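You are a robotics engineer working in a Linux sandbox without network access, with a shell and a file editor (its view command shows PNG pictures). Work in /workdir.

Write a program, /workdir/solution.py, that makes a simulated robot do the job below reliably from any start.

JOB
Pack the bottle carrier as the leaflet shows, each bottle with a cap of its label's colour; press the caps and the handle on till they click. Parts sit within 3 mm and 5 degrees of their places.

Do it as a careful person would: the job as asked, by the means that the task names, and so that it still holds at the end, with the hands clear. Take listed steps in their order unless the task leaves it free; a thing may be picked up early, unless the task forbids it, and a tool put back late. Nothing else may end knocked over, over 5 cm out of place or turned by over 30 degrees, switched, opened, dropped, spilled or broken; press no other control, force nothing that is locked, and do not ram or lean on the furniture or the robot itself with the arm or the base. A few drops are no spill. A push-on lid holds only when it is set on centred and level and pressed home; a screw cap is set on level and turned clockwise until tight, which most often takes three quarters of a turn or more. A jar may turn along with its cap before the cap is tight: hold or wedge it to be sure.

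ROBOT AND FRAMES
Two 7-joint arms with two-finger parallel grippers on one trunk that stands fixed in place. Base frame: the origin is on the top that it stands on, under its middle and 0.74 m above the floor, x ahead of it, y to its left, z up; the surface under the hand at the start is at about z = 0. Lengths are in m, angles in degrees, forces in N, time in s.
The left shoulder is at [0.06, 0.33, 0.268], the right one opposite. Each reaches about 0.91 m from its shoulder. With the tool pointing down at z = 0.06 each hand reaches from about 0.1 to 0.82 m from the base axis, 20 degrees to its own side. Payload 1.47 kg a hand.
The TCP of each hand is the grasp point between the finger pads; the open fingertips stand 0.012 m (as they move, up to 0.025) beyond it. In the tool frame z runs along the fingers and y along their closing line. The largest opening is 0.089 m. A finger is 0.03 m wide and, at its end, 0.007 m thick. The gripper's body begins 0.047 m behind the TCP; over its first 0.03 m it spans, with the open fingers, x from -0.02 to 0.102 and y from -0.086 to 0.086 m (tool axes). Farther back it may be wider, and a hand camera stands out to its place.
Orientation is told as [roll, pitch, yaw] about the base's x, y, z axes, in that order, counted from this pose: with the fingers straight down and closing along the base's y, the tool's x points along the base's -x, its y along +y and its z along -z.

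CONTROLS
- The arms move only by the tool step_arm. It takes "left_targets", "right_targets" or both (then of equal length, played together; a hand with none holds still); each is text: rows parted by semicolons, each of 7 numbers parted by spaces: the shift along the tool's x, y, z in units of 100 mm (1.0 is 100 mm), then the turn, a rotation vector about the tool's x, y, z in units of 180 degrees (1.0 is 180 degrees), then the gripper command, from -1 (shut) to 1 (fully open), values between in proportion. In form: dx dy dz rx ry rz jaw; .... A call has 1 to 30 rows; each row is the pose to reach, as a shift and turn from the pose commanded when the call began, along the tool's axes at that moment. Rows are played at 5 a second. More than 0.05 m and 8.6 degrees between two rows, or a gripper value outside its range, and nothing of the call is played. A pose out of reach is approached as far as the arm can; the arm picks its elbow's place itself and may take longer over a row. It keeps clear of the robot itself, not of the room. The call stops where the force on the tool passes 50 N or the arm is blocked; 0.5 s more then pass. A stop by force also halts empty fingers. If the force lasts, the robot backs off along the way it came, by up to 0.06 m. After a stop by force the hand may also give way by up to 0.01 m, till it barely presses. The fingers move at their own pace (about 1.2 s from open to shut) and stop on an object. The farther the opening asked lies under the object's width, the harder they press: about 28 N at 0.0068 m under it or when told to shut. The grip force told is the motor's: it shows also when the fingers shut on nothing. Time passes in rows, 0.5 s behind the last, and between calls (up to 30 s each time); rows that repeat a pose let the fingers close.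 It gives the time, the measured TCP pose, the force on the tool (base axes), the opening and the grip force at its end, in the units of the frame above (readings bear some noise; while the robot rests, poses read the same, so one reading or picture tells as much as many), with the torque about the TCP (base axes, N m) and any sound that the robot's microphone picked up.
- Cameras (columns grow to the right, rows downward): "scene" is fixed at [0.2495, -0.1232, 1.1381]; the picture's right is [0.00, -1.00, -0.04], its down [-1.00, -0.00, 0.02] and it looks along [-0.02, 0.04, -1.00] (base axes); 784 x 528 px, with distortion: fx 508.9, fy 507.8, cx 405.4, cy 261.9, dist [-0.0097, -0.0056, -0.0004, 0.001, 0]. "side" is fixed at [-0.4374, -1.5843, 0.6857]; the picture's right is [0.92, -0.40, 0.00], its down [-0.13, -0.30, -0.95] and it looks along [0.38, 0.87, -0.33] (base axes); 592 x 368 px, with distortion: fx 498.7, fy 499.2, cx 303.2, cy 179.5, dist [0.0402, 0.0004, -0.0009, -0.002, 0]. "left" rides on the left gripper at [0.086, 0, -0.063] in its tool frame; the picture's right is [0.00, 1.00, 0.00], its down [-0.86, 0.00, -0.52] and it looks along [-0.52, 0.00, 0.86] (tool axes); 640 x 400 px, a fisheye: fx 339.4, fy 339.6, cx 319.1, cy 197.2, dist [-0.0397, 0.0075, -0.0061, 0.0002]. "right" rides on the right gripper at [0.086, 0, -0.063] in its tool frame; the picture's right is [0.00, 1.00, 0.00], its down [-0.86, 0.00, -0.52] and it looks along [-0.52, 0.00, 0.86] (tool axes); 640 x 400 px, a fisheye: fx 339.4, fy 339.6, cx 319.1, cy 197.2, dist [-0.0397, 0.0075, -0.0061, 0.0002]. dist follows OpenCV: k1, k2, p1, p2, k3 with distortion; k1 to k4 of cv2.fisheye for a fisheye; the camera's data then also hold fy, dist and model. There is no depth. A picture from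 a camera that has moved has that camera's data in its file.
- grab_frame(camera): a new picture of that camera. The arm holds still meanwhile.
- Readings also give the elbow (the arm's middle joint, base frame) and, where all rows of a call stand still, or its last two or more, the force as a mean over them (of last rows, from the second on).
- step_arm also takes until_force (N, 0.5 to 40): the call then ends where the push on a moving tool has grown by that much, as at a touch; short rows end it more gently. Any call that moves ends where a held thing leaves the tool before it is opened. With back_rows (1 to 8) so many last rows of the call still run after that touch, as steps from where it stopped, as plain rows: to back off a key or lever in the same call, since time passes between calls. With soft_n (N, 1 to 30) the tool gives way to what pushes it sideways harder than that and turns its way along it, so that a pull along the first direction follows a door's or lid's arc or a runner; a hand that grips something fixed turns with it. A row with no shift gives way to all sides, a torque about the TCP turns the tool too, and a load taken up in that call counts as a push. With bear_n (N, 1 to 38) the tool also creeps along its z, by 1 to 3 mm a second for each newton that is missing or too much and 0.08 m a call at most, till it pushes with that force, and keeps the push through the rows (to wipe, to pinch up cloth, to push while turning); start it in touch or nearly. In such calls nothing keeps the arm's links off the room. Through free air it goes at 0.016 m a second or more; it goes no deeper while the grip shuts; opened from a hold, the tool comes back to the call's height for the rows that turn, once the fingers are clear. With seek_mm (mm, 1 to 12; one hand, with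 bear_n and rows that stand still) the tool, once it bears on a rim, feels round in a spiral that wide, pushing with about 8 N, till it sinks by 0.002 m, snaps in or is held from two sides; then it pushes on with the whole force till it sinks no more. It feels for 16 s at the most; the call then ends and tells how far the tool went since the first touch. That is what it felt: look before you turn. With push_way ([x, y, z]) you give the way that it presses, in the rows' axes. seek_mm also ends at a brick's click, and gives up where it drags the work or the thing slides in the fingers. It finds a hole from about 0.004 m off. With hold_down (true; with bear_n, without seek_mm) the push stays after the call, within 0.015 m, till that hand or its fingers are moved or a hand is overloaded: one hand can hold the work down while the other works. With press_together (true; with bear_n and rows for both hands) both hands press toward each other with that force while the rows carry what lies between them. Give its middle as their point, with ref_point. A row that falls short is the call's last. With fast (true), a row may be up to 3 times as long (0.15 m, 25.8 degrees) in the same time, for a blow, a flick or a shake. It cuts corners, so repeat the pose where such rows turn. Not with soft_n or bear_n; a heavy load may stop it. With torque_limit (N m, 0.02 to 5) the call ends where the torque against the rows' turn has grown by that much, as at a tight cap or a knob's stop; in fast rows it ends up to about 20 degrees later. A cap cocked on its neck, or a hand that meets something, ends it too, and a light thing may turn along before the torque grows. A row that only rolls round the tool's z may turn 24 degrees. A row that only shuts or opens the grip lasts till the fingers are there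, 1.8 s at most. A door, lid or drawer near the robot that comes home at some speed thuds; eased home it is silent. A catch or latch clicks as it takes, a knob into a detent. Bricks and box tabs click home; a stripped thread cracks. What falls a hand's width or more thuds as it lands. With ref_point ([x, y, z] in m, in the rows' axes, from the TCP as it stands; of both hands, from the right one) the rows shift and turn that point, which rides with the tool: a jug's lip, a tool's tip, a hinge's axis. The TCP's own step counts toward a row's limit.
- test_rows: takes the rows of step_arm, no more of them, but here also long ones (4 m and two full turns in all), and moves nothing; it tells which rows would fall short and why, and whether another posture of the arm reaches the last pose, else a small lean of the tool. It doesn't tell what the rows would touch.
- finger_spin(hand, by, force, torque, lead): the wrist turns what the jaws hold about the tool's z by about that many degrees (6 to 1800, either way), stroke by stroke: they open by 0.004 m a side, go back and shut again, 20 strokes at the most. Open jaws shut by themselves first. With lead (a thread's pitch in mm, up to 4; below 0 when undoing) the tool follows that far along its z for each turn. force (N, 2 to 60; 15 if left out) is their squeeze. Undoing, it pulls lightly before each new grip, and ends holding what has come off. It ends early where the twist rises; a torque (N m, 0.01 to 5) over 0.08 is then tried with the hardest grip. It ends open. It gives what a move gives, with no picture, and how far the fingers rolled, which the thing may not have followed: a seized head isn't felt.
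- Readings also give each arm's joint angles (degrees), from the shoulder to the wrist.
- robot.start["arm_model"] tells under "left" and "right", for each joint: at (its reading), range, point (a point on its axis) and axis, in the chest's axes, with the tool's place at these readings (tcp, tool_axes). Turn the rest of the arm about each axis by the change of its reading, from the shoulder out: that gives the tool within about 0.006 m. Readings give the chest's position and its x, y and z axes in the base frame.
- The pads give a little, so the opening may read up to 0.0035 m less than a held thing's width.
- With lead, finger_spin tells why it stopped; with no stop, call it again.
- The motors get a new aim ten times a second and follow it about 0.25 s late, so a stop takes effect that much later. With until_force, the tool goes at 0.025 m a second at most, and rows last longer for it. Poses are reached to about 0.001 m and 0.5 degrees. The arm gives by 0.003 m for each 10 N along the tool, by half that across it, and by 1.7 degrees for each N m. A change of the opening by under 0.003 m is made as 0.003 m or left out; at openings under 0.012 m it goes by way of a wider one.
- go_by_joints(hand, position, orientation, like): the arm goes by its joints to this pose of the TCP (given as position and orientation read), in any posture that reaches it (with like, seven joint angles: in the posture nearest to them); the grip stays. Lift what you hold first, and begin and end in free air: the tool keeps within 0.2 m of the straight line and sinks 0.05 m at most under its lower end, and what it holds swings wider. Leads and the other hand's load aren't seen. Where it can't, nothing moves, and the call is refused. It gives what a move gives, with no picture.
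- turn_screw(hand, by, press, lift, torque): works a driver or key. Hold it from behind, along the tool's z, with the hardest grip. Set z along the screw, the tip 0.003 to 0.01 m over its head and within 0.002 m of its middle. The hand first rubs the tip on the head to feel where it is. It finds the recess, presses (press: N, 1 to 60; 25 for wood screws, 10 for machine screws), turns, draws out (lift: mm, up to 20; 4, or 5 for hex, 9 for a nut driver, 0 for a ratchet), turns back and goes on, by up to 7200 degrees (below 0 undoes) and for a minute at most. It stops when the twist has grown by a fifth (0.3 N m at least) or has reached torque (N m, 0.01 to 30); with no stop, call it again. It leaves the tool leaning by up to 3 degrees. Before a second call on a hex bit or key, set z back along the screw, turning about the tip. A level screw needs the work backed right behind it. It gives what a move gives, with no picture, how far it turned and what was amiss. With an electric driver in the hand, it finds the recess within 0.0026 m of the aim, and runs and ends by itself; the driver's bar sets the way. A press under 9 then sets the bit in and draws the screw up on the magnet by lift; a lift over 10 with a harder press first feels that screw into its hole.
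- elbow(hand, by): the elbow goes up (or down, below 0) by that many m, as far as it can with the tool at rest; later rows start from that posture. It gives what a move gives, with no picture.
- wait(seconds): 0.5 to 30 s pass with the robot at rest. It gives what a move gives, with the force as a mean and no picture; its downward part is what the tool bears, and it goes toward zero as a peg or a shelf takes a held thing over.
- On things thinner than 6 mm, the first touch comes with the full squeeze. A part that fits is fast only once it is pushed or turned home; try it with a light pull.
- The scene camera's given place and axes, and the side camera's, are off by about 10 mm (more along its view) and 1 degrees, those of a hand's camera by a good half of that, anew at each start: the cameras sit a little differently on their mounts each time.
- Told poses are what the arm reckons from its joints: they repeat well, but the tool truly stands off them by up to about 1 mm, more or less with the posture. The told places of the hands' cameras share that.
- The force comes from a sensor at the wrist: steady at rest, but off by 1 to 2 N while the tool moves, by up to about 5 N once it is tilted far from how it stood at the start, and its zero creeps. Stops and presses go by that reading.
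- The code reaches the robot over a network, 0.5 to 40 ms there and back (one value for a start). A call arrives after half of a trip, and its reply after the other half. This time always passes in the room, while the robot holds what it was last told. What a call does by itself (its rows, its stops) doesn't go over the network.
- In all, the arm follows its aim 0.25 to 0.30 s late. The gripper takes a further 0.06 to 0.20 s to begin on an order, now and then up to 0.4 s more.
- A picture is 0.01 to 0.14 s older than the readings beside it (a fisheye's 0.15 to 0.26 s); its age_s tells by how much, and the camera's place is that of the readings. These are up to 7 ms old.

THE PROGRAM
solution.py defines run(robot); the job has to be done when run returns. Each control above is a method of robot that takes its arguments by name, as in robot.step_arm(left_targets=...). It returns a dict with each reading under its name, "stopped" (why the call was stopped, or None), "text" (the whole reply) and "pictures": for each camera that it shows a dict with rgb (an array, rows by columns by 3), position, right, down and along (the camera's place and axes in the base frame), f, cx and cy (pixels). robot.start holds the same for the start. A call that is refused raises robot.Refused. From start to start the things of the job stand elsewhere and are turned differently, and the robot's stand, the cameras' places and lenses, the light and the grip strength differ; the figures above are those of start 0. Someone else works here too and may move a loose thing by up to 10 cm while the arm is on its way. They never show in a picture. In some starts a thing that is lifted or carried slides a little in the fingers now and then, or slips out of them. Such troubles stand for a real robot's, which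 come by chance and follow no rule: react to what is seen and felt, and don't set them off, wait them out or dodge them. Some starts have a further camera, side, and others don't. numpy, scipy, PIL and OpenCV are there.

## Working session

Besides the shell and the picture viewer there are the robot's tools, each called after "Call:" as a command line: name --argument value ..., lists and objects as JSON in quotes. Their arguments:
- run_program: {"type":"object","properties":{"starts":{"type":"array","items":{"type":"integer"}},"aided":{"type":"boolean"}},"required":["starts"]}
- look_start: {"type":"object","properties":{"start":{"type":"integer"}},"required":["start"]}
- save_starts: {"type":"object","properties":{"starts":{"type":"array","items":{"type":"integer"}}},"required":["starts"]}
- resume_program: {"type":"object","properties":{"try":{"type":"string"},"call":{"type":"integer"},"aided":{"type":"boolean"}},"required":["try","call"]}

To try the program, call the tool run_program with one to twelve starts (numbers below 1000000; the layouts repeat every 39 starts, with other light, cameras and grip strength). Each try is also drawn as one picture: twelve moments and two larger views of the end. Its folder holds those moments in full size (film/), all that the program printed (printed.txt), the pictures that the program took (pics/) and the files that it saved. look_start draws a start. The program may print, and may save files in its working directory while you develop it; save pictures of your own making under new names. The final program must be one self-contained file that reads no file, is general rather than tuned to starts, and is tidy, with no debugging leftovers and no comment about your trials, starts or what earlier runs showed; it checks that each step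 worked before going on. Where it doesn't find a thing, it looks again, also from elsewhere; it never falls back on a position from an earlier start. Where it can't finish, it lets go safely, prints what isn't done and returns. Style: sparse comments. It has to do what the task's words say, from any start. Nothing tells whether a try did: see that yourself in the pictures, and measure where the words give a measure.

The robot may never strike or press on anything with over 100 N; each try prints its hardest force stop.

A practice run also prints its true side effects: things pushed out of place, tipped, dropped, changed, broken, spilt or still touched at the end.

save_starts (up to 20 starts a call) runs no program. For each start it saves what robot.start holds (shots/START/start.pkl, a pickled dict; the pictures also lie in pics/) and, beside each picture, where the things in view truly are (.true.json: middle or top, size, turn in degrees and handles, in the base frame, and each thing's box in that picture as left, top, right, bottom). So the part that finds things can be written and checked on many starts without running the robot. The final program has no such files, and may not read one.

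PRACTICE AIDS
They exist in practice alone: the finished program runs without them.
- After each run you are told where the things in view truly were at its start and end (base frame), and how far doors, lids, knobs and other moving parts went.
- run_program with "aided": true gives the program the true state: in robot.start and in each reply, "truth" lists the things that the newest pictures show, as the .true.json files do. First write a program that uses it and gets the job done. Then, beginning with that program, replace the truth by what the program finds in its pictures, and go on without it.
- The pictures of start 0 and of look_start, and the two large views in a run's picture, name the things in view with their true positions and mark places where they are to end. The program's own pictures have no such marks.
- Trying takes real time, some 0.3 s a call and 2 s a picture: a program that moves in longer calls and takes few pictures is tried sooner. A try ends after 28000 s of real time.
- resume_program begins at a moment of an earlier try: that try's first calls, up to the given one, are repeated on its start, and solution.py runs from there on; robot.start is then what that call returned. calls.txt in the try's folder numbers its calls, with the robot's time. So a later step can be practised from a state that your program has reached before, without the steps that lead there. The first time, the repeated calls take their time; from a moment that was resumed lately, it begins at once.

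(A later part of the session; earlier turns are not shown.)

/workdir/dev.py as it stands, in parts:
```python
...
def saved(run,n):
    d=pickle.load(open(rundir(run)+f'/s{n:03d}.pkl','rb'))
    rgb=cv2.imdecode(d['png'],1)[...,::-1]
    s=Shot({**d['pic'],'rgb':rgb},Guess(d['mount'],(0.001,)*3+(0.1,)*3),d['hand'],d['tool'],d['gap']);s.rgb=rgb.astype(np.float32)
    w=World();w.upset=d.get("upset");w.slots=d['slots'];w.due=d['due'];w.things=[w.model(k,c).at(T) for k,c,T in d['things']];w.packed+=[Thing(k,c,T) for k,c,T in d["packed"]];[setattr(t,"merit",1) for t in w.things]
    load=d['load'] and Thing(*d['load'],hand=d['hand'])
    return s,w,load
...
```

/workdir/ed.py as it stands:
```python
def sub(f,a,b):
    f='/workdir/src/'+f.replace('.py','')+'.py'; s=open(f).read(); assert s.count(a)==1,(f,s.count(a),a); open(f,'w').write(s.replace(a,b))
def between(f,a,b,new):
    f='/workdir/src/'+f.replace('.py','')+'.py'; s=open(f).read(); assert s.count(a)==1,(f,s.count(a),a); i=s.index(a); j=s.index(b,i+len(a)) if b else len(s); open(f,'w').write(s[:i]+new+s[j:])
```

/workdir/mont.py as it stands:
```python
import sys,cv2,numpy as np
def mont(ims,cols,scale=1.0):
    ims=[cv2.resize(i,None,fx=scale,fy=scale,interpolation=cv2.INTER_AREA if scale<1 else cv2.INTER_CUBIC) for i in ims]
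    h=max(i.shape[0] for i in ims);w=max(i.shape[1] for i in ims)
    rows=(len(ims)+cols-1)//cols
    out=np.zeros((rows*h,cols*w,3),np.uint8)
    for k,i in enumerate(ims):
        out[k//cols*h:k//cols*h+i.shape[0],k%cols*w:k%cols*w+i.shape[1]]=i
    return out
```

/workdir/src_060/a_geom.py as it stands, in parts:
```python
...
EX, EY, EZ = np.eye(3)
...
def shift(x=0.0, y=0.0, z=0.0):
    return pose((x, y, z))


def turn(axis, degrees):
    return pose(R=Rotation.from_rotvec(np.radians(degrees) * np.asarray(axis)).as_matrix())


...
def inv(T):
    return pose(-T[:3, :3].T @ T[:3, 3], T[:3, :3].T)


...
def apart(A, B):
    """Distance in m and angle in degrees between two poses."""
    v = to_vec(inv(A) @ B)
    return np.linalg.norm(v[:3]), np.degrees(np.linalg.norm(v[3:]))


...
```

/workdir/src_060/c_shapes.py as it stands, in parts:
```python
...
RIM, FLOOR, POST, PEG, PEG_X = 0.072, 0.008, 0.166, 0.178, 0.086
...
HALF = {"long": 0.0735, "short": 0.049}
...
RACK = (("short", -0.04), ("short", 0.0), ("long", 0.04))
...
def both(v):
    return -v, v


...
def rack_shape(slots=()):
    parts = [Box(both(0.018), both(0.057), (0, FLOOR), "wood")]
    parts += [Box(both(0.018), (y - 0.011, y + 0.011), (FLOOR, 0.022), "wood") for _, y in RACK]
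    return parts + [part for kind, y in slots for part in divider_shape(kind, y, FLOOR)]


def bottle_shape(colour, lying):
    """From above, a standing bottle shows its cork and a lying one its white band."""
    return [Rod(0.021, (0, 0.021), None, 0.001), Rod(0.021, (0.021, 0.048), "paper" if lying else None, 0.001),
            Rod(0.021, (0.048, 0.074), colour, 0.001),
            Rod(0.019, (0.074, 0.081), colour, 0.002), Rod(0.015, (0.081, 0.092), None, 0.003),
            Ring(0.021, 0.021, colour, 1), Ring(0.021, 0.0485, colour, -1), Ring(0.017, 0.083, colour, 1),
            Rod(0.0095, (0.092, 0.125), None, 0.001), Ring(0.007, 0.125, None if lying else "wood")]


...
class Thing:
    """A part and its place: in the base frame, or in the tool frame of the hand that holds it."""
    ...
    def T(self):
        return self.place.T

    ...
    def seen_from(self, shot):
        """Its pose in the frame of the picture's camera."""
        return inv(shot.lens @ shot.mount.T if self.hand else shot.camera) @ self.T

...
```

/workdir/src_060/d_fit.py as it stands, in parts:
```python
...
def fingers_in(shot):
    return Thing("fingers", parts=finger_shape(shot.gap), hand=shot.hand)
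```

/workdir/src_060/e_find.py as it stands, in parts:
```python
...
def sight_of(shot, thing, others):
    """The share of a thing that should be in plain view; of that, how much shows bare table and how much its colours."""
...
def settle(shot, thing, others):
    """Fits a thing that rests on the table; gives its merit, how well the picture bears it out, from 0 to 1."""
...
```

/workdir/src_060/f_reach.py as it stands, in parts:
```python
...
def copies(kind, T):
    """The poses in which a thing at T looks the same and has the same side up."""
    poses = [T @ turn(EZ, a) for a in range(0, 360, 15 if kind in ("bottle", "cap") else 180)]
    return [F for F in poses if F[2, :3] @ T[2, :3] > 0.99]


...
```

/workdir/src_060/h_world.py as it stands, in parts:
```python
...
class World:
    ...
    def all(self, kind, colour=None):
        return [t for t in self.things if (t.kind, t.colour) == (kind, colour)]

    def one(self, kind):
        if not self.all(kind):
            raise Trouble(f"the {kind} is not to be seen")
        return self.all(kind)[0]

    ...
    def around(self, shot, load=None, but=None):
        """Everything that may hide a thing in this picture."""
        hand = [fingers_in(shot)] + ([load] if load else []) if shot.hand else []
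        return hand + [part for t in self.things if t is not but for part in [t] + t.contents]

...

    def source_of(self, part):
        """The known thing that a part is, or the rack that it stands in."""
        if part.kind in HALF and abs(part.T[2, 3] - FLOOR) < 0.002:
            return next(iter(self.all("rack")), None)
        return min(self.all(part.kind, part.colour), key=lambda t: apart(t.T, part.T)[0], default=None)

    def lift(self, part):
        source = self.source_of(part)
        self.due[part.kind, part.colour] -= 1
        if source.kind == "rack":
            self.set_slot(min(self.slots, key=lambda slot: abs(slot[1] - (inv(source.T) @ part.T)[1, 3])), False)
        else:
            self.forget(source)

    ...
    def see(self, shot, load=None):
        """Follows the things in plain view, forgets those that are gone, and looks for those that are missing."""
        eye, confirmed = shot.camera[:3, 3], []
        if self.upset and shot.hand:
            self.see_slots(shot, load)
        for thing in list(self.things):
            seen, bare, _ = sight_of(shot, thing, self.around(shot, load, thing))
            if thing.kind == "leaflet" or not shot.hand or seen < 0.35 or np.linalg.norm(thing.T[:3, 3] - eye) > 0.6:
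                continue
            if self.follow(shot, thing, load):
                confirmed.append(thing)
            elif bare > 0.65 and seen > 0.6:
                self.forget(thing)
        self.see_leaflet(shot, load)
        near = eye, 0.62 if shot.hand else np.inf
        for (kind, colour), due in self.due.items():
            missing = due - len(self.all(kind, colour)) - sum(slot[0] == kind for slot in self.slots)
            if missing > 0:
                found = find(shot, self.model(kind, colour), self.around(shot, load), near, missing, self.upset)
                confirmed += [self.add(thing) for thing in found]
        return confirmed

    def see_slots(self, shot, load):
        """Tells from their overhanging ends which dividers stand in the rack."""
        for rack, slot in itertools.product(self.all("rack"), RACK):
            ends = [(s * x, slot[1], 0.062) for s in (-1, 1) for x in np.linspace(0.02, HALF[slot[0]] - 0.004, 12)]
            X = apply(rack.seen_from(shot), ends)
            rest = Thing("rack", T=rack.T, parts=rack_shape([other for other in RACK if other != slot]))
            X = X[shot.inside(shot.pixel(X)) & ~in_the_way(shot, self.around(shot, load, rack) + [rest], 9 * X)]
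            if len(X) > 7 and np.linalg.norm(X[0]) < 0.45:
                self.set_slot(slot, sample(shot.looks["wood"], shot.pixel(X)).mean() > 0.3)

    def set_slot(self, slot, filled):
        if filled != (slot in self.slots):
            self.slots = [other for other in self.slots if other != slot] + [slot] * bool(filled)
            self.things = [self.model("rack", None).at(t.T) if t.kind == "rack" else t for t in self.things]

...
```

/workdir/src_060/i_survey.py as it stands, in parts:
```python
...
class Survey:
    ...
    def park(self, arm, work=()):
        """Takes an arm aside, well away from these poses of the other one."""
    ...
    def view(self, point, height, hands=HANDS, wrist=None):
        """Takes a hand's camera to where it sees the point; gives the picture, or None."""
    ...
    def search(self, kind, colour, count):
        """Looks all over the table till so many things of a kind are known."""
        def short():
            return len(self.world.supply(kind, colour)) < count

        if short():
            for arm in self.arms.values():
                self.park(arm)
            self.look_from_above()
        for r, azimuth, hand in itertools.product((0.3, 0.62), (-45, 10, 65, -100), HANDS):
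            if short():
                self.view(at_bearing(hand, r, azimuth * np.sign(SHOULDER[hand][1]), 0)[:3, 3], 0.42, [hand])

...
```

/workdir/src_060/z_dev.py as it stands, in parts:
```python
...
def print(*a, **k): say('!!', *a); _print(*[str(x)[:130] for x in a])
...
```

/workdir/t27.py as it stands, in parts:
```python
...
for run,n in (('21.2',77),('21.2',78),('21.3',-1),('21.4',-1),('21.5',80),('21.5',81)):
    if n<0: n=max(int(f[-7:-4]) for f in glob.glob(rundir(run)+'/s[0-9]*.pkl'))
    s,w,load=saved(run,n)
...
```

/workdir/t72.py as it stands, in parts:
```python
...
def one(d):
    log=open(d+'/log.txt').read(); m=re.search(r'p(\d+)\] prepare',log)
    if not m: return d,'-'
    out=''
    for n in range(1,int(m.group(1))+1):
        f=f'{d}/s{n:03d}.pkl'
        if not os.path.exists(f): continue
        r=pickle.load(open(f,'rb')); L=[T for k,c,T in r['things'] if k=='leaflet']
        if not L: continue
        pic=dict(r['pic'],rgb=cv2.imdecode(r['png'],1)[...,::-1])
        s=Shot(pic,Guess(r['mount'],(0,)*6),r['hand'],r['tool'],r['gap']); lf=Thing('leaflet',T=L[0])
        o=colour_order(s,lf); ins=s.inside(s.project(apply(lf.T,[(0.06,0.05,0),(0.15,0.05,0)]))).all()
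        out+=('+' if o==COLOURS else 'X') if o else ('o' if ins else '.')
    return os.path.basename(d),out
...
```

View /workdir/v/a.png

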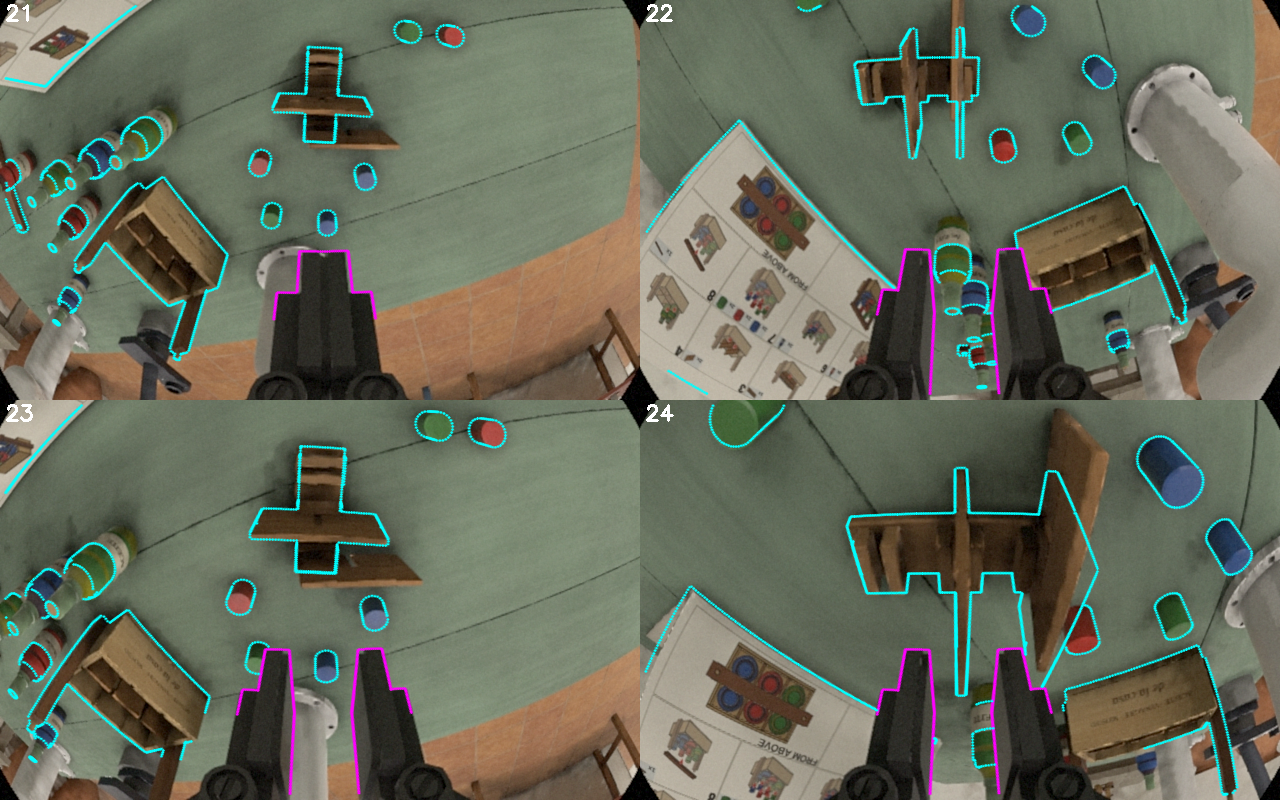

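```bash
cd /workdir; cat dev.py | cut -c1-230; sed -n '/^def end_line/,$p' src/d_fit.py src/e_find.py src/b_vision.py | head -50
```

```text
import glob,pickle,sys,time
exec(''.join(open(f).read() for f in sorted(glob.glob('/workdir/src/[a-y]_*.py'))))
from mont import mont
def load(run,h,mount=None):
    L=pickle.load(open(glob.glob(f'/workdir/runs/{run}*/log.pkl')[0],'rb'));out=[];last=None;cmd=None
    mount=mount or Guess(np.eye(4),(0.006,)*3+(0.6,)*3)
    for n,k,r in L:
        if n=='grab_frame':
            if h in r['pictures']:
                s=Shot(r['pictures'][h],mount,h if h in HANDS else None,read_pose(last,h) if h in HANDS else None,last.get(h+'_finger_gap',0));s.rgb=r['pictures'][h]['rgb'].astype(np.float32);s.read=last;s.cmd=cmd;out.append(s)
        else:
            last=r
            if 'cmd' in r: cmd=pose(*r['cmd'])
    return out
def bgr(s,sc=1,gamma=0.75):
    im=(255*(s.rgb[...,::-1]/255)**gamma).astype(np.uint8)
    return cv2.resize(im,None,fx=sc,fy=sc,interpolation=cv2.INTER_CUBIC) if sc!=1 else im.copy()
def dots(im,uv,sc,col):
    for u in uv:
        if np.all(abs(u)<5000): cv2.circle(im,tuple(np.round(((u+0.5)*sc-0.5)*16).astype(int)),12,col,-1,cv2.LINE_AA,4)
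np.set_printoptions(suppress=True,precision=2,linewidth=200)
def rect(s,O,A,B,ar,br,res=0.00025,step=0.01,gamma=0.7):
    a=np.arange(ar[0],ar[1],res);b=np.arange(br[1],br[0],-res)
    P=np.array(O)+a[None,:,None]*np.array(A)+b[:,None,None]*np.array(B)
    uv=s.project(P).astype(np.float32)
    im=cv2.remap(bgr(s,1,gamma),uv[...,0],uv[...,1],cv2.INTER_CUBIC)
    if not step: return im
    ov=im.copy()
    for v in np.arange(np.ceil(ar[0]/step),ar[1]/step)*step:
        x=int(round((v-ar[0])/res));cv2.line(ov,(x,0),(x,im.shape[0]),(255,255,0),1);cv2.putText(im,'%d'%round(v*1e3),(x+1,10),0,0.35,(0,255,255))
    for v in np.arange(np.ceil(br[0]/step),br[1]/step)*step:
        y=int(round((br[1]-v)/res));cv2.line(ov,(0,y),(im.shape[1],y),(255,255,0),1);cv2.putText(im,'%d'%round(v*1e3),(0,y-1),0,0.35,(0,255,255))
    return cv2.addWeighted(im,0.75,ov,0.25,0)

import json
def start_shot(k,cam):
    st=pickle.load(open(f'/workdir/shots/{k}/start.pkl','rb'));hand=cam if cam in HANDS else None
    s=Shot(st['pictures'][cam],Guess(np.eye(4),(0.004,)*3+(0.5,)*3 if hand else (0.01,0.01,0.015,1,1,1)),hand,read_pose(st,cam) if hand else None,st.get(cam+'_finger_gap',0))
    s.rgb=st['pictures'][cam]['rgb'].astype(np.float32);s.st=st
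    s.truth={}
    for c in st['pictures']:
        for t in json.load(open(f'/workdir/shots/{k}/pics/000_{c}.true.json'))['things']: s.truth[(t['name'],*t['centre'])]=t
    s.truth=list(s.truth.values())
    return s
def classes(s):
    col=dict(table=(70,70,70),red=(0,0,255),blue=(255,80,0),green=(0,255,0),wood=(0,170,230),paper=(255,255,255))
    return np.clip(sum(s.looks[k][...,None]*np.array(c) for k,c in col.items()),0,255).astype(np.uint8)
def overlay(s,views,sc=1.5,reach=2.5,im=None):
    im=bgr(s,sc) if im is None else im
    for sh,th,ot in views:
        if sh is not s: continue
        X,out,e,tr=edges_of(s,th,ot,reach)
        dots(im,s.pixel(X),sc,(0,0,255));dots(im,e[tr>0.5],sc,(255,255,0))
    return im
def pv(T): v=to_vec(T);return np.r_[v[:3]*1e3,np.degrees(v[3:])].round(2)
def sd(g): v=np.sqrt(np.diag(g.cover));return np.r_[v[:3]*1e3,np.degrees(v[3:])].round(2)

def saved(run,n):
    d=pickle.load(open(rundir(run)+f'/s{n:03d}.pkl','rb'))
    rgb=cv2.imdecode(d['png'],1)[...,::-1]
    s=Shot({**d['pic'],'rgb':rgb},Guess(d['mount'],(0.001,)*3+(0.1,)*3),d['hand'],d['tool'],d['gap']);s.rgb=rgb.astype(np.float32)
    w=World();w.upset=d.get("upset");w.slots=d['slots'];w.due=d['due'];w.things=[w.model(k,c).at(T) for k,c,T in d['things']];w.packed+=[Thing(k,c,T) for k,c,T in d["packed"]];[setattr(t,"merit",1) for t in w.things]
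    load=d['load'] and Thing(*d['load'],hand=d['hand'])
    return s,w,load
def show(run,ns,name='v/a.png',sc=1.0,cols=2,draw=True):
    ims=[]
    for n in ns:
        s,w,load=saved(run,n);al=w.around(s,load);im=bgr(s,sc)
        if draw:
            for t in al:
                try: X=outline_of(s,t,al)[0];dots(im,s.pixel(X),sc,(255,255,0) if not t.hand else (255,0,255))
                except Exception as e: pass
        cv2.putText(im,str(n),(5,20),0,0.7,(255,255,255),2);ims.append(im)
    while len(ims)%cols: ims.append(0*ims[0])
    cv2.imwrite(name,np.vstack([np.hstack(ims[i:i+cols]) for i in range(0,len(ims),cols)]))
def rundir(run):
    a=str(run).split('.'); return glob.glob(f'/workdir/runs/{int(a[0]):03d}_'+(f'start{a[1]}' if len(a)>1 else '*'))[0]
def end_line(shot, divider, x):
    """Points of the camera's frame, that far beyond the corner of a divider's near end that stands out in the picture."""
    C, half = divider.seen_from(shot), HALF[divider.kind]
    return apply(C, np.outer(half + x, EX) + EZ * HEIGHT[divider.kind] * (inv(C)[0, 3] < half))


def sight_end(shot, divider, others):
    """The camera and the divider's near end, in the frame that the divider is told in; None unless it shows clearly."""
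    X = end_line(shot, divider, np.arange(-0.025, 0.03, 0.0001))
    uv = shot.pixel(X + np.outer((-0.001, 0, 0.001), divider.seen_from(shot)[:3, 1])[:, None])
    colour = sample(shot.image, uv).mean(0) + 0.05
    tone = np.log(colour[:, 0] / colour[:, 1])
    level = np.convolve(tone, np.ones(20) / 20, "valid")
    inner, outer = level[:-40], level[40:]
    k = (np.minimum(inner, 0.4) - 2 * np.abs(outer)).argmax()
    if inner[k] < 0.2 or abs(outer[k]) > 0.12 or in_the_way(shot, others, 9 * X[k + 10:k + 50]).any():
        return None
    end = X[k + (tone[k:k + 60] > (inner[k] + outer[k]) / 2).sum()]
    return apply(divider.T @ inv(divider.seen_from(shot)), [0 * EZ, end])


def by_end(divider, sighting):
    """The divider's pose, moved lengthwise so that its near end lies on the line of sight."""
    if sighting is None:
        return divider.T
    (eye, end), half = apply(inv(divider.T), sighting), HALF[divider.kind]
    z = HEIGHT[divider.kind] * (eye[0] < half)
    return divider.T @ shift(eye[0] + (end - eye)[0] * (z - eye[2]) / (end - eye)[2] - half)


def fingers_in(shot):
    return Thing("fingers", parts=finger_shape(shot.gap), hand=shot.hand)


# ---------------------------------------------------------------- finding things

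SEARCH = {  # kind: grid in m, turn that brings it back to itself, step of turn, height of its colour
    "leaflet": (0.025, 360, 10, 0.0), "carrier": (0.014, 180, 12, 0.04), "rack": (0.01, 360, 12, 0.04),
    "handle": (0.008, 180, 6, 0.012), "bottle": (0.005, 0, 0, 0.068), "cap": (0.005, 0, 0, 0.017),
    "long": (0.008, 180, 10, 0.03), "short": (0.008, 180, 10, 0.03)}
AGAINST = {"wood": {"table": 1}, "green": {"table": 0.4}, "red": {"table": 1}, "blue": {"table": 1},
           "paper": {"table": 1, "wood": 1}, "ink": {"table": 1, "paper": 0.5}, "black": {"table": 1}}


def evidence_of(shot, skin):
    return shot.looks[skin] - sum(k * shot.looks[other] for other, k in AGAINST[skin].items())


def agreement(shot, thing, poses):
    """For each pose, how well the picture has the thing's colours there: from -1 to 1."""
```

```bash
cd /workdir; cat > e.py <<'E'
from ed import *
sub('c_shapes','''def bottle_shape(colour, lying):''','''def in_slot(slot, x):
    """A divider's pose in the rack, that far off the middle; past the rack's edge, its end sinks to the table."""
    (kind, y), edge = slot, np.clip(x, *both(0.018))
    tilt = np.sign(x - edge) * np.degrees(FLOOR / (abs(x - edge) + HALF[kind]))
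    return shift(edge, y, FLOOR) @ turn(EY, tilt) @ shift(x - edge)


def bottle_shape(colour, lying):''')
between('h_world','    def source_of(','    def lift(','''    def source_of(self, part):
        """The known thing that a part is, or the rack that it stands in."""
        loose = min(self.all(part.kind, part.colour), key=lambda t: apart(t.T, part.T)[0], default=None)
        if part.kind in HALF and not (loose and apart(loose.T, part.T)[0] < 0.025):
            return next(iter(self.all("rack")), None)
        return loose

''')
sub('h_world','''        if self.upset and shot.hand:
            self.see_slots(shot, load)
''','''        if self.upset and shot.hand:
            self.see_strays(shot, load)
            self.see_slots(shot, load)
''')
sub('h_world','''    def see_slots(self, shot, load):''','''    def see_strays(self, shot, load):
        """A divider that fell back into its slot may stand well off the middle; it then counts as a loose one."""
        for rack, slot in itertools.product(self.all("rack"), RACK):
            kind, loose = slot[0], self.all(slot[0])
            tried = [Thing(kind, T=rack.T @ in_slot(slot, x)) for x in np.linspace(-0.06, 0.06, 11)]
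            near = np.linalg.norm(rack.seen_from(shot)[:3, 3]) < 0.45
            if not near or self.due[kind, None] <= len(loose) or any(apart(a.T, b.T)[0] < 0.012 for a in tried for b in loose):
                continue
            rest = Thing("rack", T=rack.T, parts=rack_shape([other for other in self.slots if other != slot]))
            others = self.around(shot, load, rack) + [rest]
            best = max(tried, key=lambda t: settle(shot, t, others))
            x, y, _ = (inv(rack.T) @ best.T)[:3, 3]
            self.dbg.append((slot, round(best.merit, 2), round(x * 1e3), round((y - slot[1]) * 1e3)))
            if best.merit > 0.35 and abs(x) > 0.008 and abs(y - slot[1]) < 0.006:
                self.things.append(best)
                self.set_slot(slot, False)

    def see_slots(self, shot, load):''')
sub('f_reach','F[2, :3] @ T[2, :3] > 0.99]','F[2, :3] @ T[2, :3] > (0.9 if kind in HALF else 0.99)]')
E
python e.py; cat > t79.py <<'E'
from dev import *
import re,os
def go(d):
    run=d.split('/')[1].replace('_start','.'); out=[]
    for f in sorted(glob.glob(d+'/s[0-9]*.pkl')):
        n=int(f[-7:-4]); raw=pickle.load(open(f,'rb'))
        if not raw.get('upset') or not(raw['due']['long',None]+raw['due']['short',None]): continue
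        s,w,load=saved(run,n); w.dbg=[]; t0=time.time(); k=len(w.things); w.see_strays(s,load)
        hit=[(a[0][1],*map(float,a[1:])) for a in w.dbg if a[1]>0.15]
        if hit: out.append(f"{run} {n} {'STRAY ' if len(w.things)>k else ''}{hit} {time.time()-t0:.1f}s")
    return out
from multiprocessing import Pool
for r in Pool(2).imap(go,[d for d in sorted(glob.glob('runs/0[456]*_start*')) if os.path.exists(d+'/log.txt') and int(d[5:8])>=44]):
    for l in r: print(l,flush=True)
E
OMP_NUM_THREADS=1 timeout 560 python t79.py > o1.txt 2>&1; wc -l o1.txt; grep STRAY o1.txt | cut -c1-140; echo; grep -v STRAY o1.txt | cut -c1-130 | head -70
```

```text
95 o1.txt
044.46 21 STRAY [(-0.04, 0.81, -10.0, 0.0), (0.0, 0.72, 0.0, 0.0)] 0.6s
044.46 23 STRAY [(-0.04, 0.77, -11.0, -1.0), (0.0, 1.0, 0.0, -1.0)] 0.7s
044.49 34 STRAY [(0.0, 0.81, -36.0, 0.0)] 0.6s
046.51 25 STRAY [(-0.04, 0.97, 9.0, 0.0), (0.0, 0.93, -1.0, 0.0)] 0.6s
046.51 26 STRAY [(-0.04, 0.96, 11.0, 0.0), (0.0, 0.97, 0.0, 0.0)] 0.7s
046.51 30 STRAY [(0.0, 0.94, -31.0, -1.0)] 0.7s
052.73 27 STRAY [(-0.04, 0.88, -3.0, 0.0), (0.0, 0.94, -29.0, 1.0)] 0.7s
052.73 31 STRAY [(-0.04, 0.96, -31.0, 1.0)] 0.4s
052.76 21 STRAY [(-0.04, 0.89, 9.0, 2.0), (0.0, 0.94, -1.0, 1.0)] 0.5s
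052.76 23 STRAY [(-0.04, 0.79, -35.0, 0.0), (0.0, 0.58, 12.0, 0.0)] 0.7s
054.87 17 STRAY [(-0.04, 0.93, -2.0, 0.0), (0.0, 0.93, -1.0, 0.0), (0.04, 0.86, -10.0, 0.0)] 0.8s
054.87 18 STRAY [(-0.04, 0.91, 2.0, 0.0), (0.04, 1.0, -10.0, 1.0)] 0.9s
054.87 19 STRAY [(-0.04, 0.96, 1.0, 0.0), (0.04, 0.98, 54.0, 0.0)] 1.0s
060.106 22 STRAY [(-0.04, 0.75, 0.0, 0.0), (0.0, 0.9, -14.0, 1.0)] 0.6s
060.106 23 STRAY [(-0.04, 0.84, 1.0, 0.0), (0.0, 0.88, -11.0, 1.0)] 0.6s
060.106 24 STRAY [(-0.04, 0.93, 1.0, 0.0), (0.0, 0.92, -12.0, 0.0)] 0.7s
060.98 21 STRAY [(-0.04, 0.45, 26.0, 4.0), (0.0, 0.94, 1.0, -1.0)] 0.6s
060.98 22 STRAY [(-0.04, 0.48, 74.0, 0.0), (0.0, 0.9, 0.0, 0.0)] 0.6s
060.98 23 STRAY [(-0.04, 0.48, 27.0, 4.0), (0.0, 0.97, -1.0, 0.0)] 0.6s
060.98 27 STRAY [(-0.04, 0.84, 29.0, -2.0)] 0.3s

044.46 22 [(-0.04, 0.77, 2.0, 1.0), (0.0, 0.88, 2.0, 0.0)] 0.6s
044.46 25 [(0.0, 0.87, -1.0, -2.0)] 0.6s
044.46 26 [(0.0, 0.94, -1.0, -1.0)] 0.6s
044.46 27 [(0.0, 0.84, 2.0, 0.0)] 0.7s
044.49 33 [(0.0, 0.82, -1.0, -1.0)] 0.6s
046.51 24 [(-0.04, 0.85, 7.0, 0.0), (0.0, 0.73, -3.0, 0.0)] 0.6s
046.51 29 [(0.0, 0.86, -1.0, 1.0)] 0.6s
046.88 33 [(0.0, 0.91, -3.0, 0.0)] 0.6s
046.88 34 [(0.0, 0.88, -3.0, 0.0)] 0.7s
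047.88 19 [(0.0, 0.97, -1.0, 0.0)] 0.6s
047.88 20 [(0.0, 0.81, -1.0, 0.0)] 0.7s
048.127 27 [(0.0, 0.97, -1.0, 0.0)] 0.6s
048.127 28 [(0.0, 0.97, -4.0, 0.0)] 0.7s
048.66 25 [(-0.04, 0.96, 2.0, 0.0)] 0.5s
048.66 26 [(-0.04, 0.9, 0.0, -1.0)] 0.6s
048.66 27 [(-0.04, 0.82, 1.0, 0.0)] 0.7s
052.166 27 [(0.0, 0.94, -2.0, -1.0)] 0.6s
052.166 28 [(0.0, 0.8, -3.0, 0.0)] 0.7s
052.73 26 [(-0.04, 0.85, 0.0, 0.0), (0.0, 0.94, 1.0, 0.0)] 0.6s
052.73 28 [(-0.04, 0.9, 1.0, -1.0)] 0.5s
052.73 29 [(-0.04, 0.96, 0.0, -1.0)] 0.5s
052.73 30 [(-0.04, 0.94, -2.0, 0.0)] 0.6s
052.76 22 [(-0.04, 0.8, 7.0, 0.0), (0.0, 0.82, -2.0, 0.0)] 0.6s
052.76 26 [(0.0, 0.82, -1.0, 1.0)] 0.6s
052.76 27 [(0.0, 0.89, -2.0, 0.0)] 0.7s
054.87 21 [(-0.04, 0.91, 1.0, -1.0), (0.0, 0.96, 0.0, -1.0)] 0.5s
054.87 22 [(-0.04, 0.98, 0.0, -1.0), (0.0, 0.92, 0.0, -1.0)] 0.6s
054.87 23 [(-0.04, 0.96, 1.0, 0.0), (0.0, 0.95, 1.0, 0.0)] 0.7s
054.87 41 [(0.0, 0.93, 2.0, -2.0)] 0.6s
054.87 42 [(0.0, 0.82, 2.0, 0.0)] 0.7s
055.126 22 [(-0.04, 0.96, 0.0, -1.0), (0.0, 0.91, -1.0, -1.0)] 0.6s
055.126 23 [(-0.04, 0.83, 1.0, 0.0), (0.0, 0.86, 1.0, 0.0)] 0.7s
055.126 26 [(0.0, 0.97, -1.0, 0.0)] 0.6s
055.126 27 [(0.0, 0.81, -2.0, 0.0)] 0.7s
055.165 22 [(-0.04, 0.97, 0.0, 0.0), (0.0, 0.95, -1.0, 0.0)] 0.6s
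055.165 23 [(-0.04, 0.74, 0.0, 0.0), (0.0, 0.93, 1.0, 1.0)] 0.8s
055.165 24 [(0.0, 0.97, -1.0, 1.0)] 0.5s
055.165 26 [(0.0, 0.92, -2.0, 1.0)] 0.6s
055.165 27 [(0.0, 0.92, -2.0, 0.0)] 0.7s
055.205 18 [(-0.04, 0.74, 0.0, 0.0), (0.0, 0.78, 0.0, -1.0)] 0.9s
055.205 19 [(-0.04, 0.83, 0.0, 0.0), (0.0, 0.95, 1.0, 0.0)] 0.6s
055.205 20 [(-0.04, 0.88, 0.0, 0.0), (0.0, 0.95, 0.0, 0.0)] 0.6s
055.205 21 [(-0.04, 0.76, 0.0, 0.0), (0.0, 0.8, 0.0, 0.0)] 0.6s
055.205 24 [(-0.04, 0.81, 0.0, 0.0), (0.0, 0.89, -1.0, 0.0)] 0.6s
055.205 25 [(-0.04, 0.71, 0.0, 0.0), (0.0, 0.91, 0.0, 0.0)] 0.6s
055.205 26 [(-0.04, 0.81, -1.0, 0.0), (0.0, 0.91, 0.0, 0.0)] 0.6s
055.205 27 [(-0.04, 0.76, -1.0, 0.0), (0.0, 0.94, 0.0, 0.0)] 0.6s
055.205 28 [(-0.04, 0.77, 0.0, 0.0), (0.0, 0.9, 0.0, 0.0)] 0.6s
055.205 29 [(-0.04, 0.78, -1.0, 0.0), (0.0, 0.91, 0.0, 0.0)] 0.6s
055.205 30 [(-0.04, 0.8, 0.0, 0.0), (0.0, 0.93, 0.0, 0.0)] 0.6s
055.205 31 [(-0.04, 0.8, 0.0, 0.0), (0.0, 0.93, 0.0, 0.0)] 0.6s
055.205 32 [(-0.04, 0.73, 0.0, 0.0), (0.0, 0.9, 0.0, 0.0)] 0.6s
055.205 33 [(-0.04, 0.78, 0.0, 0.0), (0.0, 0.91, 0.0, 0.0)] 0.6s
055.205 34 [(-0.04, 0.81, -1.0, 0.0), (0.0, 0.9, 0.0, 0.0)] 0.6s
055.205 35 [(-0.04, 0.82, 0.0, 0.0), (0.0, 0.91, 0.0, 0.0)] 0.6s
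055.205 36 [(-0.04, 0.82, 0.0, 0.0), (0.0, 0.91, 0.0, 0.0)] 0.6s
055.205 37 [(-0.04, 0.8, -1.0, 0.0), (0.0, 0.91, 0.0, 0.0)] 0.6s
055.205 38 [(-0.04, 0.75, -1.0, 0.0), (0.0, 0.88, -1.0, 0.0)] 0.6s
055.205 39 [(-0.04, 0.78, -1.0, 0.0), (0.0, 0.93, 0.0, 0.0)] 0.6s
055.205 40 [(-0.04, 0.76, -1.0, 0.0), (0.0, 0.9, 0.0, 0.0)] 0.6s
055.205 41 [(-0.04, 0.82, 0.0, 0.0), (0.0, 0.92, 0.0, 0.0)] 0.6s
055.205 42 [(-0.04, 0.76, 0.0, 0.0), (0.0, 0.95, 0.0, 0.0)] 0.6s
056.205 2 [(-0.04, 0.7, 0.0, 0.0), (0.0, 0.89, 0.0, 0.0)] 0.6s
056.205 4 [(-0.04, 0.84, 0.0, 0.0), (0.0, 0.89, 0.0, 0.0)] 0.6s
056.205 15 [(-0.04, 0.88, 1.0, 1.0), (0.0, 0.89, 1.0, 1.0)] 0.5s
056.205 16 [(-0.04, 0.97, 1.0, 0.0), (0.0, 0.82, 1.0, 0.0)] 0.6s
056.205 17 [(-0.04, 0.94, -2.0, 1.0)] 0.6s
056.205 18 [(-0.04, 0.78, 0.0, -1.0), (0.0, 0.92, 0.0, 0.0)] 0.7s
056.205 24 [(0.0, 0.9, -3.0, -2.0)] 0.6s
056.205 25 [(0.0, 0.83, -3.0, 0.0)] 0.7s
```

```bash
cd /workdir; cat > e.py <<'E'
from ed import *
sub('h_world','''            if best.merit > 0.35 and abs(x) > 0.008 and abs(y - slot[1]) < 0.006:
''','''            whole = sight_of(shot, best, [fingers_in(shot)])[0] > 0.95
            if whole and best.merit > 0.35 and abs(x) > 0.008 and abs(y - slot[1]) < 0.006:
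''')
E
python e.py; sed -i 's/>=44\]/>=44 and d[5:8] not in ("055","056")]/' t79.py; OMP_NUM_THREADS=1 timeout 560 python t79.py > o1.txt 2>&1; grep STRAY o1.txt | cut -c1-140; echo; grep "^060.98" o1.txt | grep -v STRAY | cut -c1-130 | head -70
```

```text
044.46 21 STRAY [(-0.04, 0.81, -10.0, 0.0), (0.0, 0.72, 0.0, 0.0)] 0.6s
044.46 23 STRAY [(-0.04, 0.77, -11.0, -1.0), (0.0, 1.0, 0.0, -1.0)] 0.7s
046.51 25 STRAY [(-0.04, 0.97, 9.0, 0.0), (0.0, 0.93, -1.0, 0.0)] 0.6s
046.51 26 STRAY [(-0.04, 0.96, 11.0, 0.0), (0.0, 0.97, 0.0, 0.0)] 0.7s
046.51 30 STRAY [(0.0, 0.94, -31.0, -1.0)] 0.7s
052.73 27 STRAY [(-0.04, 0.88, -3.0, 0.0), (0.0, 0.94, -29.0, 1.0)] 0.7s
052.73 31 STRAY [(-0.04, 0.96, -31.0, 1.0)] 0.4s
052.76 21 STRAY [(-0.04, 0.89, 9.0, 2.0), (0.0, 0.94, -1.0, 1.0)] 0.6s
052.76 23 STRAY [(-0.04, 0.79, -35.0, 0.0), (0.0, 0.58, 12.0, 0.0)] 0.7s
054.87 17 STRAY [(-0.04, 0.93, -2.0, 0.0), (0.0, 0.93, -1.0, 0.0), (0.04, 0.86, -10.0, 0.0)] 0.8s
054.87 18 STRAY [(-0.04, 0.91, 2.0, 0.0), (0.04, 1.0, -10.0, 1.0)] 0.9s
060.106 22 STRAY [(-0.04, 0.75, 0.0, 0.0), (0.0, 0.9, -14.0, 1.0)] 0.6s
060.106 23 STRAY [(-0.04, 0.84, 1.0, 0.0), (0.0, 0.88, -11.0, 1.0)] 0.6s
060.106 24 STRAY [(-0.04, 0.93, 1.0, 0.0), (0.0, 0.92, -12.0, 0.0)] 0.7s
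060.98 21 STRAY [(-0.04, 0.45, 26.0, 4.0), (0.0, 0.94, 1.0, -1.0)] 0.6s
060.98 23 STRAY [(-0.04, 0.48, 27.0, 4.0), (0.0, 0.97, -1.0, 0.0)] 0.6s
060.98 27 STRAY [(-0.04, 0.84, 29.0, -2.0)] 0.3s

060.98 22 [(-0.04, 0.48, 74.0, 0.0), (0.0, 0.93, -1.0, 0.0)] 0.6s
060.98 24 [(-0.04, 0.21, 26.0, -1.0), (0.0, 0.85, -1.0, 0.0)] 0.8s
```

```bash
cd /workdir; cat > e.py <<'E'
from ed import *
between('h_world','    def see_strays(','    def see_slots(','''    def see_strays(self, shot, load):
        """A divider that fell back into its slot may stand well off the middle; it then counts as a loose one."""
        for rack, slot in itertools.product(self.all("rack"), RACK):
            kind, loose = slot[0], self.all(slot[0])
            tried = {x: Thing(kind, T=rack.T @ in_slot(slot, x)) for x in 0.012 * np.arange(-5, 6)}
            known = any(apart(a.T, b.T)[0] < 0.012 for a in tried.values() for b in loose)
            if known or self.due[kind, None] <= len(loose) or not 0.22 < np.linalg.norm(rack.seen_from(shot)[:3, 3]) < 0.45:
                continue
            rest = Thing("rack", T=rack.T, parts=rack_shape([other for other in self.slots if other != slot]))
            others = self.around(shot, load, rack) + [rest]
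            best = tried[max(tried, key=lambda x: settle(shot, tried[x], others) - 0.1 * bool(x))]
            x, y, _ = (inv(rack.T) @ best.T)[:3, 3]
            whole = sight_of(shot, best, [fingers_in(shot)])[0] > 0.95
            self.dbg.append((slot, round(best.merit, 2), round(x * 1e3), round((y - slot[1]) * 1e3)))
            if whole and best.merit > 0.35 and abs(x) > 0.008 and abs(y - slot[1]) < 0.006:
                self.things.append(best)
                self.set_slot(slot, False)

''')
E
python e.py; OMP_NUM_THREADS=1 timeout 560 python t79.py > o1.txt 2>&1; grep STRAY o1.txt | cut -c1-140; sed -i '/self.dbg.append/d' src/h_world.py; ls runs/060_start98/state* runs/060_start106/state1[0-3]* | tr '\n' ' ';  DROPS='{"until":3}' ./build.sh runs/060_start98/state139.pkl | tail -1
```

```text
044.46 21 STRAY [(-0.04, 0.81, -10.0, 0.0), (0.0, 0.71, 0.0, 0.0)] 0.6s
044.46 22 STRAY [(-0.04, 0.67, -9.0, 1.0)] 0.6s
046.51 25 STRAY [(-0.04, 0.96, 8.0, 0.0), (0.0, 0.93, -1.0, 0.0)] 0.6s
052.76 21 STRAY [(-0.04, 0.89, 9.0, 2.0), (0.0, 0.94, -1.0, 1.0)] 0.6s
054.87 17 STRAY [(-0.04, 0.93, -2.0, 0.0), (0.0, 0.93, -1.0, 0.0), (0.04, 0.86, -10.0, 0.0)] 0.8s
054.87 18 STRAY [(-0.04, 0.91, 2.0, 0.0), (0.04, 1.0, -10.0, 1.0)] 0.9s
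060.106 22 STRAY [(-0.04, 0.72, 0.0, 0.0), (0.0, 0.9, -14.0, 1.0)] 0.6s
060.106 23 STRAY [(-0.04, 0.83, 1.0, 0.0), (0.0, 0.87, -9.0, 0.0)] 0.6s
060.98 21 STRAY [(-0.04, 0.45, 26.0, 4.0), (0.0, 0.94, 1.0, -1.0)] 0.6s
060.98 23 STRAY [(-0.04, 0.48, 27.0, 4.0), (0.0, 0.97, -1.0, 0.0)] 0.6s
060.98 27 STRAY [(-0.04, 0.84, 29.0, -2.0)] 0.3s
runs/060_start106/state115.pkl runs/060_start106/state127.pkl runs/060_start98/state126.pkl runs/060_start98/state139.pkl runs/060_start98/state196.pkl runs/060_start98/state427.pkl runs/060_start98/state78.pkl 2401 solution.py
```

Call:
resume_program --try "060_start98" --call 139

```text
start 98: the program ran to its end; ended at 947 s after 464 calls; force stops 0; side effects: none; picture: runs/061_start98/film.png
truly, at the start (base frame, m): wooden bottle carrier middle [0.201, -0.178, 0.089], turned -172.0 degrees; long divider middle [0.346, -0.479, 0.038], turned -113.0 degrees; short divider middle [0.273, -0.447, 0.038], turned -113.0 degrees; short divider middle [0.31, -0.463, 0.038], turned -113.0 degrees; oil bottle middle [0.358, -0.264, 0.063], turned 118.0 degrees; oil bottle middle [0.37, -0.09, 0.063], turned -84.0 degrees; vinegar bottle middle [0.3, -0.065, 0.063], turned -129.0 degrees; vinegar bottle middle [0.425, 0.027, 0.063], turned 135.0 degrees; must bottle middle [0.363, -0.186, 0.063], turned -178.0 degrees; must bottle middle [0.165, 0.117, 0.063], turned -143.0 degrees; green bottle cap middle [0.182, -0.344, 0.014], turned -56.0 degrees; green bottle cap middle [0.353, -0.579, 0.014], turned -118.0 degrees; red bottle cap middle [0.259, -0.364, 0.014], turned 115.0 degrees; red bottle cap middle [0.337, -0.627, 0.014], turned 96.0 degrees; blue bottle cap middle [0.145, -0.411, 0.014], turned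 142.0 degrees; blue bottle cap middle [0.195, -0.479, 0.014], turned 75.0 degrees
truly, at the end (base frame, m): wooden bottle carrier middle [0.201, -0.176, 0.089], turned -172.0 degrees; long divider middle [0.201, -0.176, 0.038], turned -172.0 degrees; short divider middle [0.176, -0.179, 0.038], turned 98.0 degrees; short divider middle [0.225, -0.172, 0.038], turned 98.0 degrees; oil bottle middle [0.358, -0.264, 0.063], turned 118.0 degrees; oil bottle middle [0.37, -0.09, 0.063], turned -84.0 degrees; vinegar bottle middle [0.3, -0.065, 0.063], turned -129.0 degrees; vinegar bottle middle [0.425, 0.027, 0.063], turned 135.0 degrees; must bottle middle [0.363, -0.186, 0.063], turned -178.0 degrees; must bottle middle [0.165, 0.117, 0.063], turned -143.0 degrees; green bottle cap middle [0.182, -0.344, 0.014], turned -56.0 degrees; green bottle cap middle [0.353, -0.579, 0.014], turned -118.0 degrees; red bottle cap middle [0.259, -0.364, 0.014], turned 115.0 degrees; red bottle cap middle [0.337, -0.627, 0.014], turned 96.0 degrees; blue bottle cap middle [0.145, -0.411, 0.014], turned 142.0 degrees; blue bottle cap middle [0.19, -0.475, 0.014], turned 80.0 degrees
short divider: the short divider left the fingers
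The short divider fell
short divider: the right arm stopped in row 6 (right hand): the held thing left the tool; the commanded pose is now the measured o
The short divider fell
Stopped: dev until
Not done: green bottle, green bottle, red bottle, red bottle, blue bottle, blue bottle, green cap, green cap, red cap, red cap, bl
```

```bash
cd /workdir; grep -vE "elbow|measure carrier|heard snap|peck" runs/061_start98/log.txt | cut -c1-140 | head -50
```

```text
[5 t214 p3] pack short divider
[9 t219 p4] !! short divider: the short divider left the fingers
[9 t219 p4] pack short divider
[10 t220 p4] grip 0 0.0 22.2
[10 t220 p4] !! The short divider fell
[77 t304 p12] see right ~bcap^(140,-398)18
[189 t465 p20]    test_rows left hand would fall short: row 24, 25, 26, 27, 28, 29, 30 (row 24: the arm would meet the other arm; short by 0
[237 t545 p23] see right +sho(265,-473) ~bcap(144,-411)19
[239 t551 p23] go_over ===== short divider right sho(308,-463) direct [  0.29 -34.14   0.07 -79.05 -20.  ]
[243 t560 p24] measure short divider [-2.25  0.51 -0.4   0.01 -0.    0.38]
[246 t564 p24] grip 0 0.0048 26.0
[246 t564 p24] slot ('short', 0.0) False
[255 t578 p25]    end -0.4
[259 t587 p26] go_to_seat [  0.25  49.03   0.16  49.36 -20.1 ]
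[262 t592 p26]    rim -1.0 at [-9.02  5.92 63.28] rot [-0.06 -0.02 -0.06] F [0.11 0.08 0.5 ] M [ 0.01  0.03 -0.01]
[265 t596 p26]    rim 1.0 at [ 9.01  6.13 63.41] rot [-0.06 -0.02 -0.06] F [-0.25  0.34  0.8 ] M [0.   0.01 0.01]
[272 t601 p26]    level 0.0 at [ 0.25  0.3  54.47] rot [-0.15 -0.32 -0.32] F [ 0.66 -0.3  -0.1 ] M [0.01 0.01 0.02]
[273 t605 p26]    down 1.2 at [-0.08  0.07  4.95] rot [-0.06 -0.12 -0.46] F [ 0.03  0.2  -0.2 ] M [-0.02  0.    0.03]
[274 t606 p26] grip 0.013000000000000001 0.0128 0.1
[278 t612 p26] grip 0 0.0 22.4
[281 t621 p26]    height 2.3
[281 t621 p26] pack short divider
[290 t635 p27] go_over ===== short divider right sho(264,-474) direct [  0.26 -43.7    0.07 -69.72 -28.33]
[294 t644 p28] measure short divider [ 2.72 -0.21  0.18  0.15  0.   -1.05]
[297 t648 p28] grip 0 0.0048 26.4
[298 t649 p28] !! short divider: the right arm stopped in row 6 (right hand): the held thing left the tool; the commanded pose is now the me
[298 t649 p28] pack short divider
[299 t650 p28] grip 0 0.0 22.5
[299 t650 p28] !! The short divider fell
[303 t654 p29] see right +sho^^(213,-555)
[311 t670 p30] go_over ===== short divider right sho^^(212,-554) INDIRECT [  0.25 -63.91   0.02 -74.63 -30.  ]
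[317 t683 p30] grip 0 0.06 26.7
[323 t695 p31] check_load 0.92 [ -18.58  -30.6    37.67   29.72 -110.39  110.64] 0.06
[326 t708 p31] grip 0.075 0.0748 0.0
[327 t709 p31] set_down sho^(165,-639) [  0.33 -77.88   0.28  48.05  60.07]
[335 t718 p32] go_over ===== short divider right sho^(165,-639) INDIRECT [  0.36 -77.48   0.09 -41.57 -30.  ]
[341 t731 p32] grip 0 0.0052 27.2
[350 t753 p33] grip 0.02 0.02 0.0
[351 t755 p33] set_down sho(150,-665) [  0.32 -80.09   0.25  50.09  59.9 ]
[366 t774 p35] go_over ===== short divider right sho^^(148,-669) INDIRECT [  0.39 -75.3    0.02  44.76 -30.  ]
[372 t787 p35] grip 0 0.06 28.1
[378 t797 p36] check_load 0.95 [ -16.72  -29.89   39.27   32.98 -107.72  108.19] 0.06
[382 t811 p36] grip 0.075 0.0748 0.2
[383 t813 p36] set_down sho^(165,-639) [  0.33 -77.79   0.28  48.03  56.05]
[391 t822 p37] go_over ===== short divider right sho^(165,-638) INDIRECT [  0.36 -77.47   0.09 -41.57 -30.  ]
[397 t835 p37] grip 0 0.0048 26.1
[406 t857 p38] grip 0.02 0.02 0.0
[407 t859 p38] set_down sho(150,-630) [  0.29 -67.34   0.25 -52.66  59.9 ]
[415 t868 p39] go_over ===== short divider right sho(151,-630) direct [  0.34 -76.77   0.07 -42.81 -20.  ]
[419 t877 p40] measure short divider [-1.02  0.3   0.12  0.02 -0.   -0.4 ]
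```

```bash
cd /workdir; cat > e.py <<'E'
from ed import *
sub('i_survey','''        if short():
            for arm in self.arms.values():
                self.park(arm)
''','''        for rack, wrist in itertools.product(self.world.all("rack"), both(45)):
            if kind in HALF and short():
                self.view(rack.T[:3, 3], 0.33, wrist=wrist)
        if short():
            for arm in self.arms.values():
                self.park(arm)
''')
sub('h_world','rack.seen_from(shot)[:3, 3]) < 0.45:','rack.seen_from(shot)[:3, 3]) < 0.5:')
E
python e.py; DROPS='{"until":3}' ./build.sh runs/060_start106/state127.pkl | tail -1; sed -n '/^def restore/,/^_pack/p' src/z_dev.py | cut -c1-200
```

```text
2404 solution.py
def restore(j, st):
    w = j.world; j.order = st['order']; w.slots = st['slots']; w.wall = st['wall']; w.due = st['due']; w.upset = st.get('upset', False); f = st.get('fallen'); j.fallen = f and Thing(*f[:3])
    for k in HALF: w.due.setdefault((k, None), sum(s[0] == k for s in w.slots))
    w.packed += [Thing(k, c, T) for k, c, T, _ in st['packed']]; w.things = [w.model(k, c).at(T) for k, c, T, _ in st['things']]
    for t in w.things: t.merit = 1
    for h, a in j.arms.items():
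        d = dict(st['arms'][h]); a.mount.T = d.pop('mount'); l = d.pop('load'); a.load = l and Thing(l[0], l[1], l[2], hand=h); vars(a).update(d)
        if 'wrist_sense' in d: a.sense = np.array([-1 if h == 'left' else 1] * 6 + [d['wrist_sense']])
        if l: a.load.width, a.load.was = l[3] if isinstance(l[3], tuple) else (GRIP[l[0]].width, 0)
    j.look_from_above()
    for a in j.arms.values(): a.look()
_pack = Job.try_step
```

Call:
resume_program --try "060_start106" --call 127

```text
start 106: the program ran to its end; ended at 847 s after 512 calls; force stops 0; side effects: none; picture: runs/062_start106/film.png
truly, at the start (base frame, m): wooden bottle carrier middle [0.338, 0.089, 0.089], turned 80.0 degrees; long divider middle [0.362, -0.114, 0.038], turned -123.0 degrees; short divider middle [0.295, -0.071, 0.038], turned -123.0 degrees; short divider middle [0.329, -0.093, 0.038], turned -123.0 degrees; oil bottle middle [0.451, 0.36, 0.063], turned -122.0 degrees; oil bottle middle [0.292, 0.511, 0.063], turned -28.0 degrees; vinegar bottle middle [0.167, 0.478, 0.063], turned 14.0 degrees; vinegar bottle middle [0.164, 0.269, 0.063], turned -122.0 degrees; must bottle middle [0.302, 0.586, 0.063], turned 99.0 degrees; must bottle middle [0.388, 0.234, 0.063], turned 83.0 degrees; green bottle cap middle [0.079, -0.029, 0.014], turned 174.0 degrees; green bottle cap middle [0.299, 0.236, 0.014], turned 153.0 degrees; red bottle cap middle [0.154, 0.158, 0.014], turned 35.0 degrees; red bottle cap middle [0.165, 0.209, 0.014], turned 84.0 degrees; blue bottle cap middle [0.246, -0.24, 0.014], turned -102.0 degrees; blue bottle cap middle [0.153, -0.1, 0.014], turned -16.0 degrees
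truly, at the end (base frame, m): 
short divider: the short divider left the fingers
The short divider fell
short divider: the left arm stopped in row 16 (left hand): the held thing left the tool; the commanded pose is now the measured on
The short divider fell
short divider: the left arm stopped in row 4 (left hand): the held thing left the tool; the commanded pose is now the measured one
The short divider fell
short divider: the short divider turned in the fingers
short divider: the short divider sticks
short divider: the short divider sticks
short divider: the short divider turned in the fingers
short divider: the short divider turned in the fingers
Stopped: dev limit
Not done: short divider, green bottle, green bottle, red bottle, red bottle, blue bottle, blue bottle, green cap, green cap, red c
```

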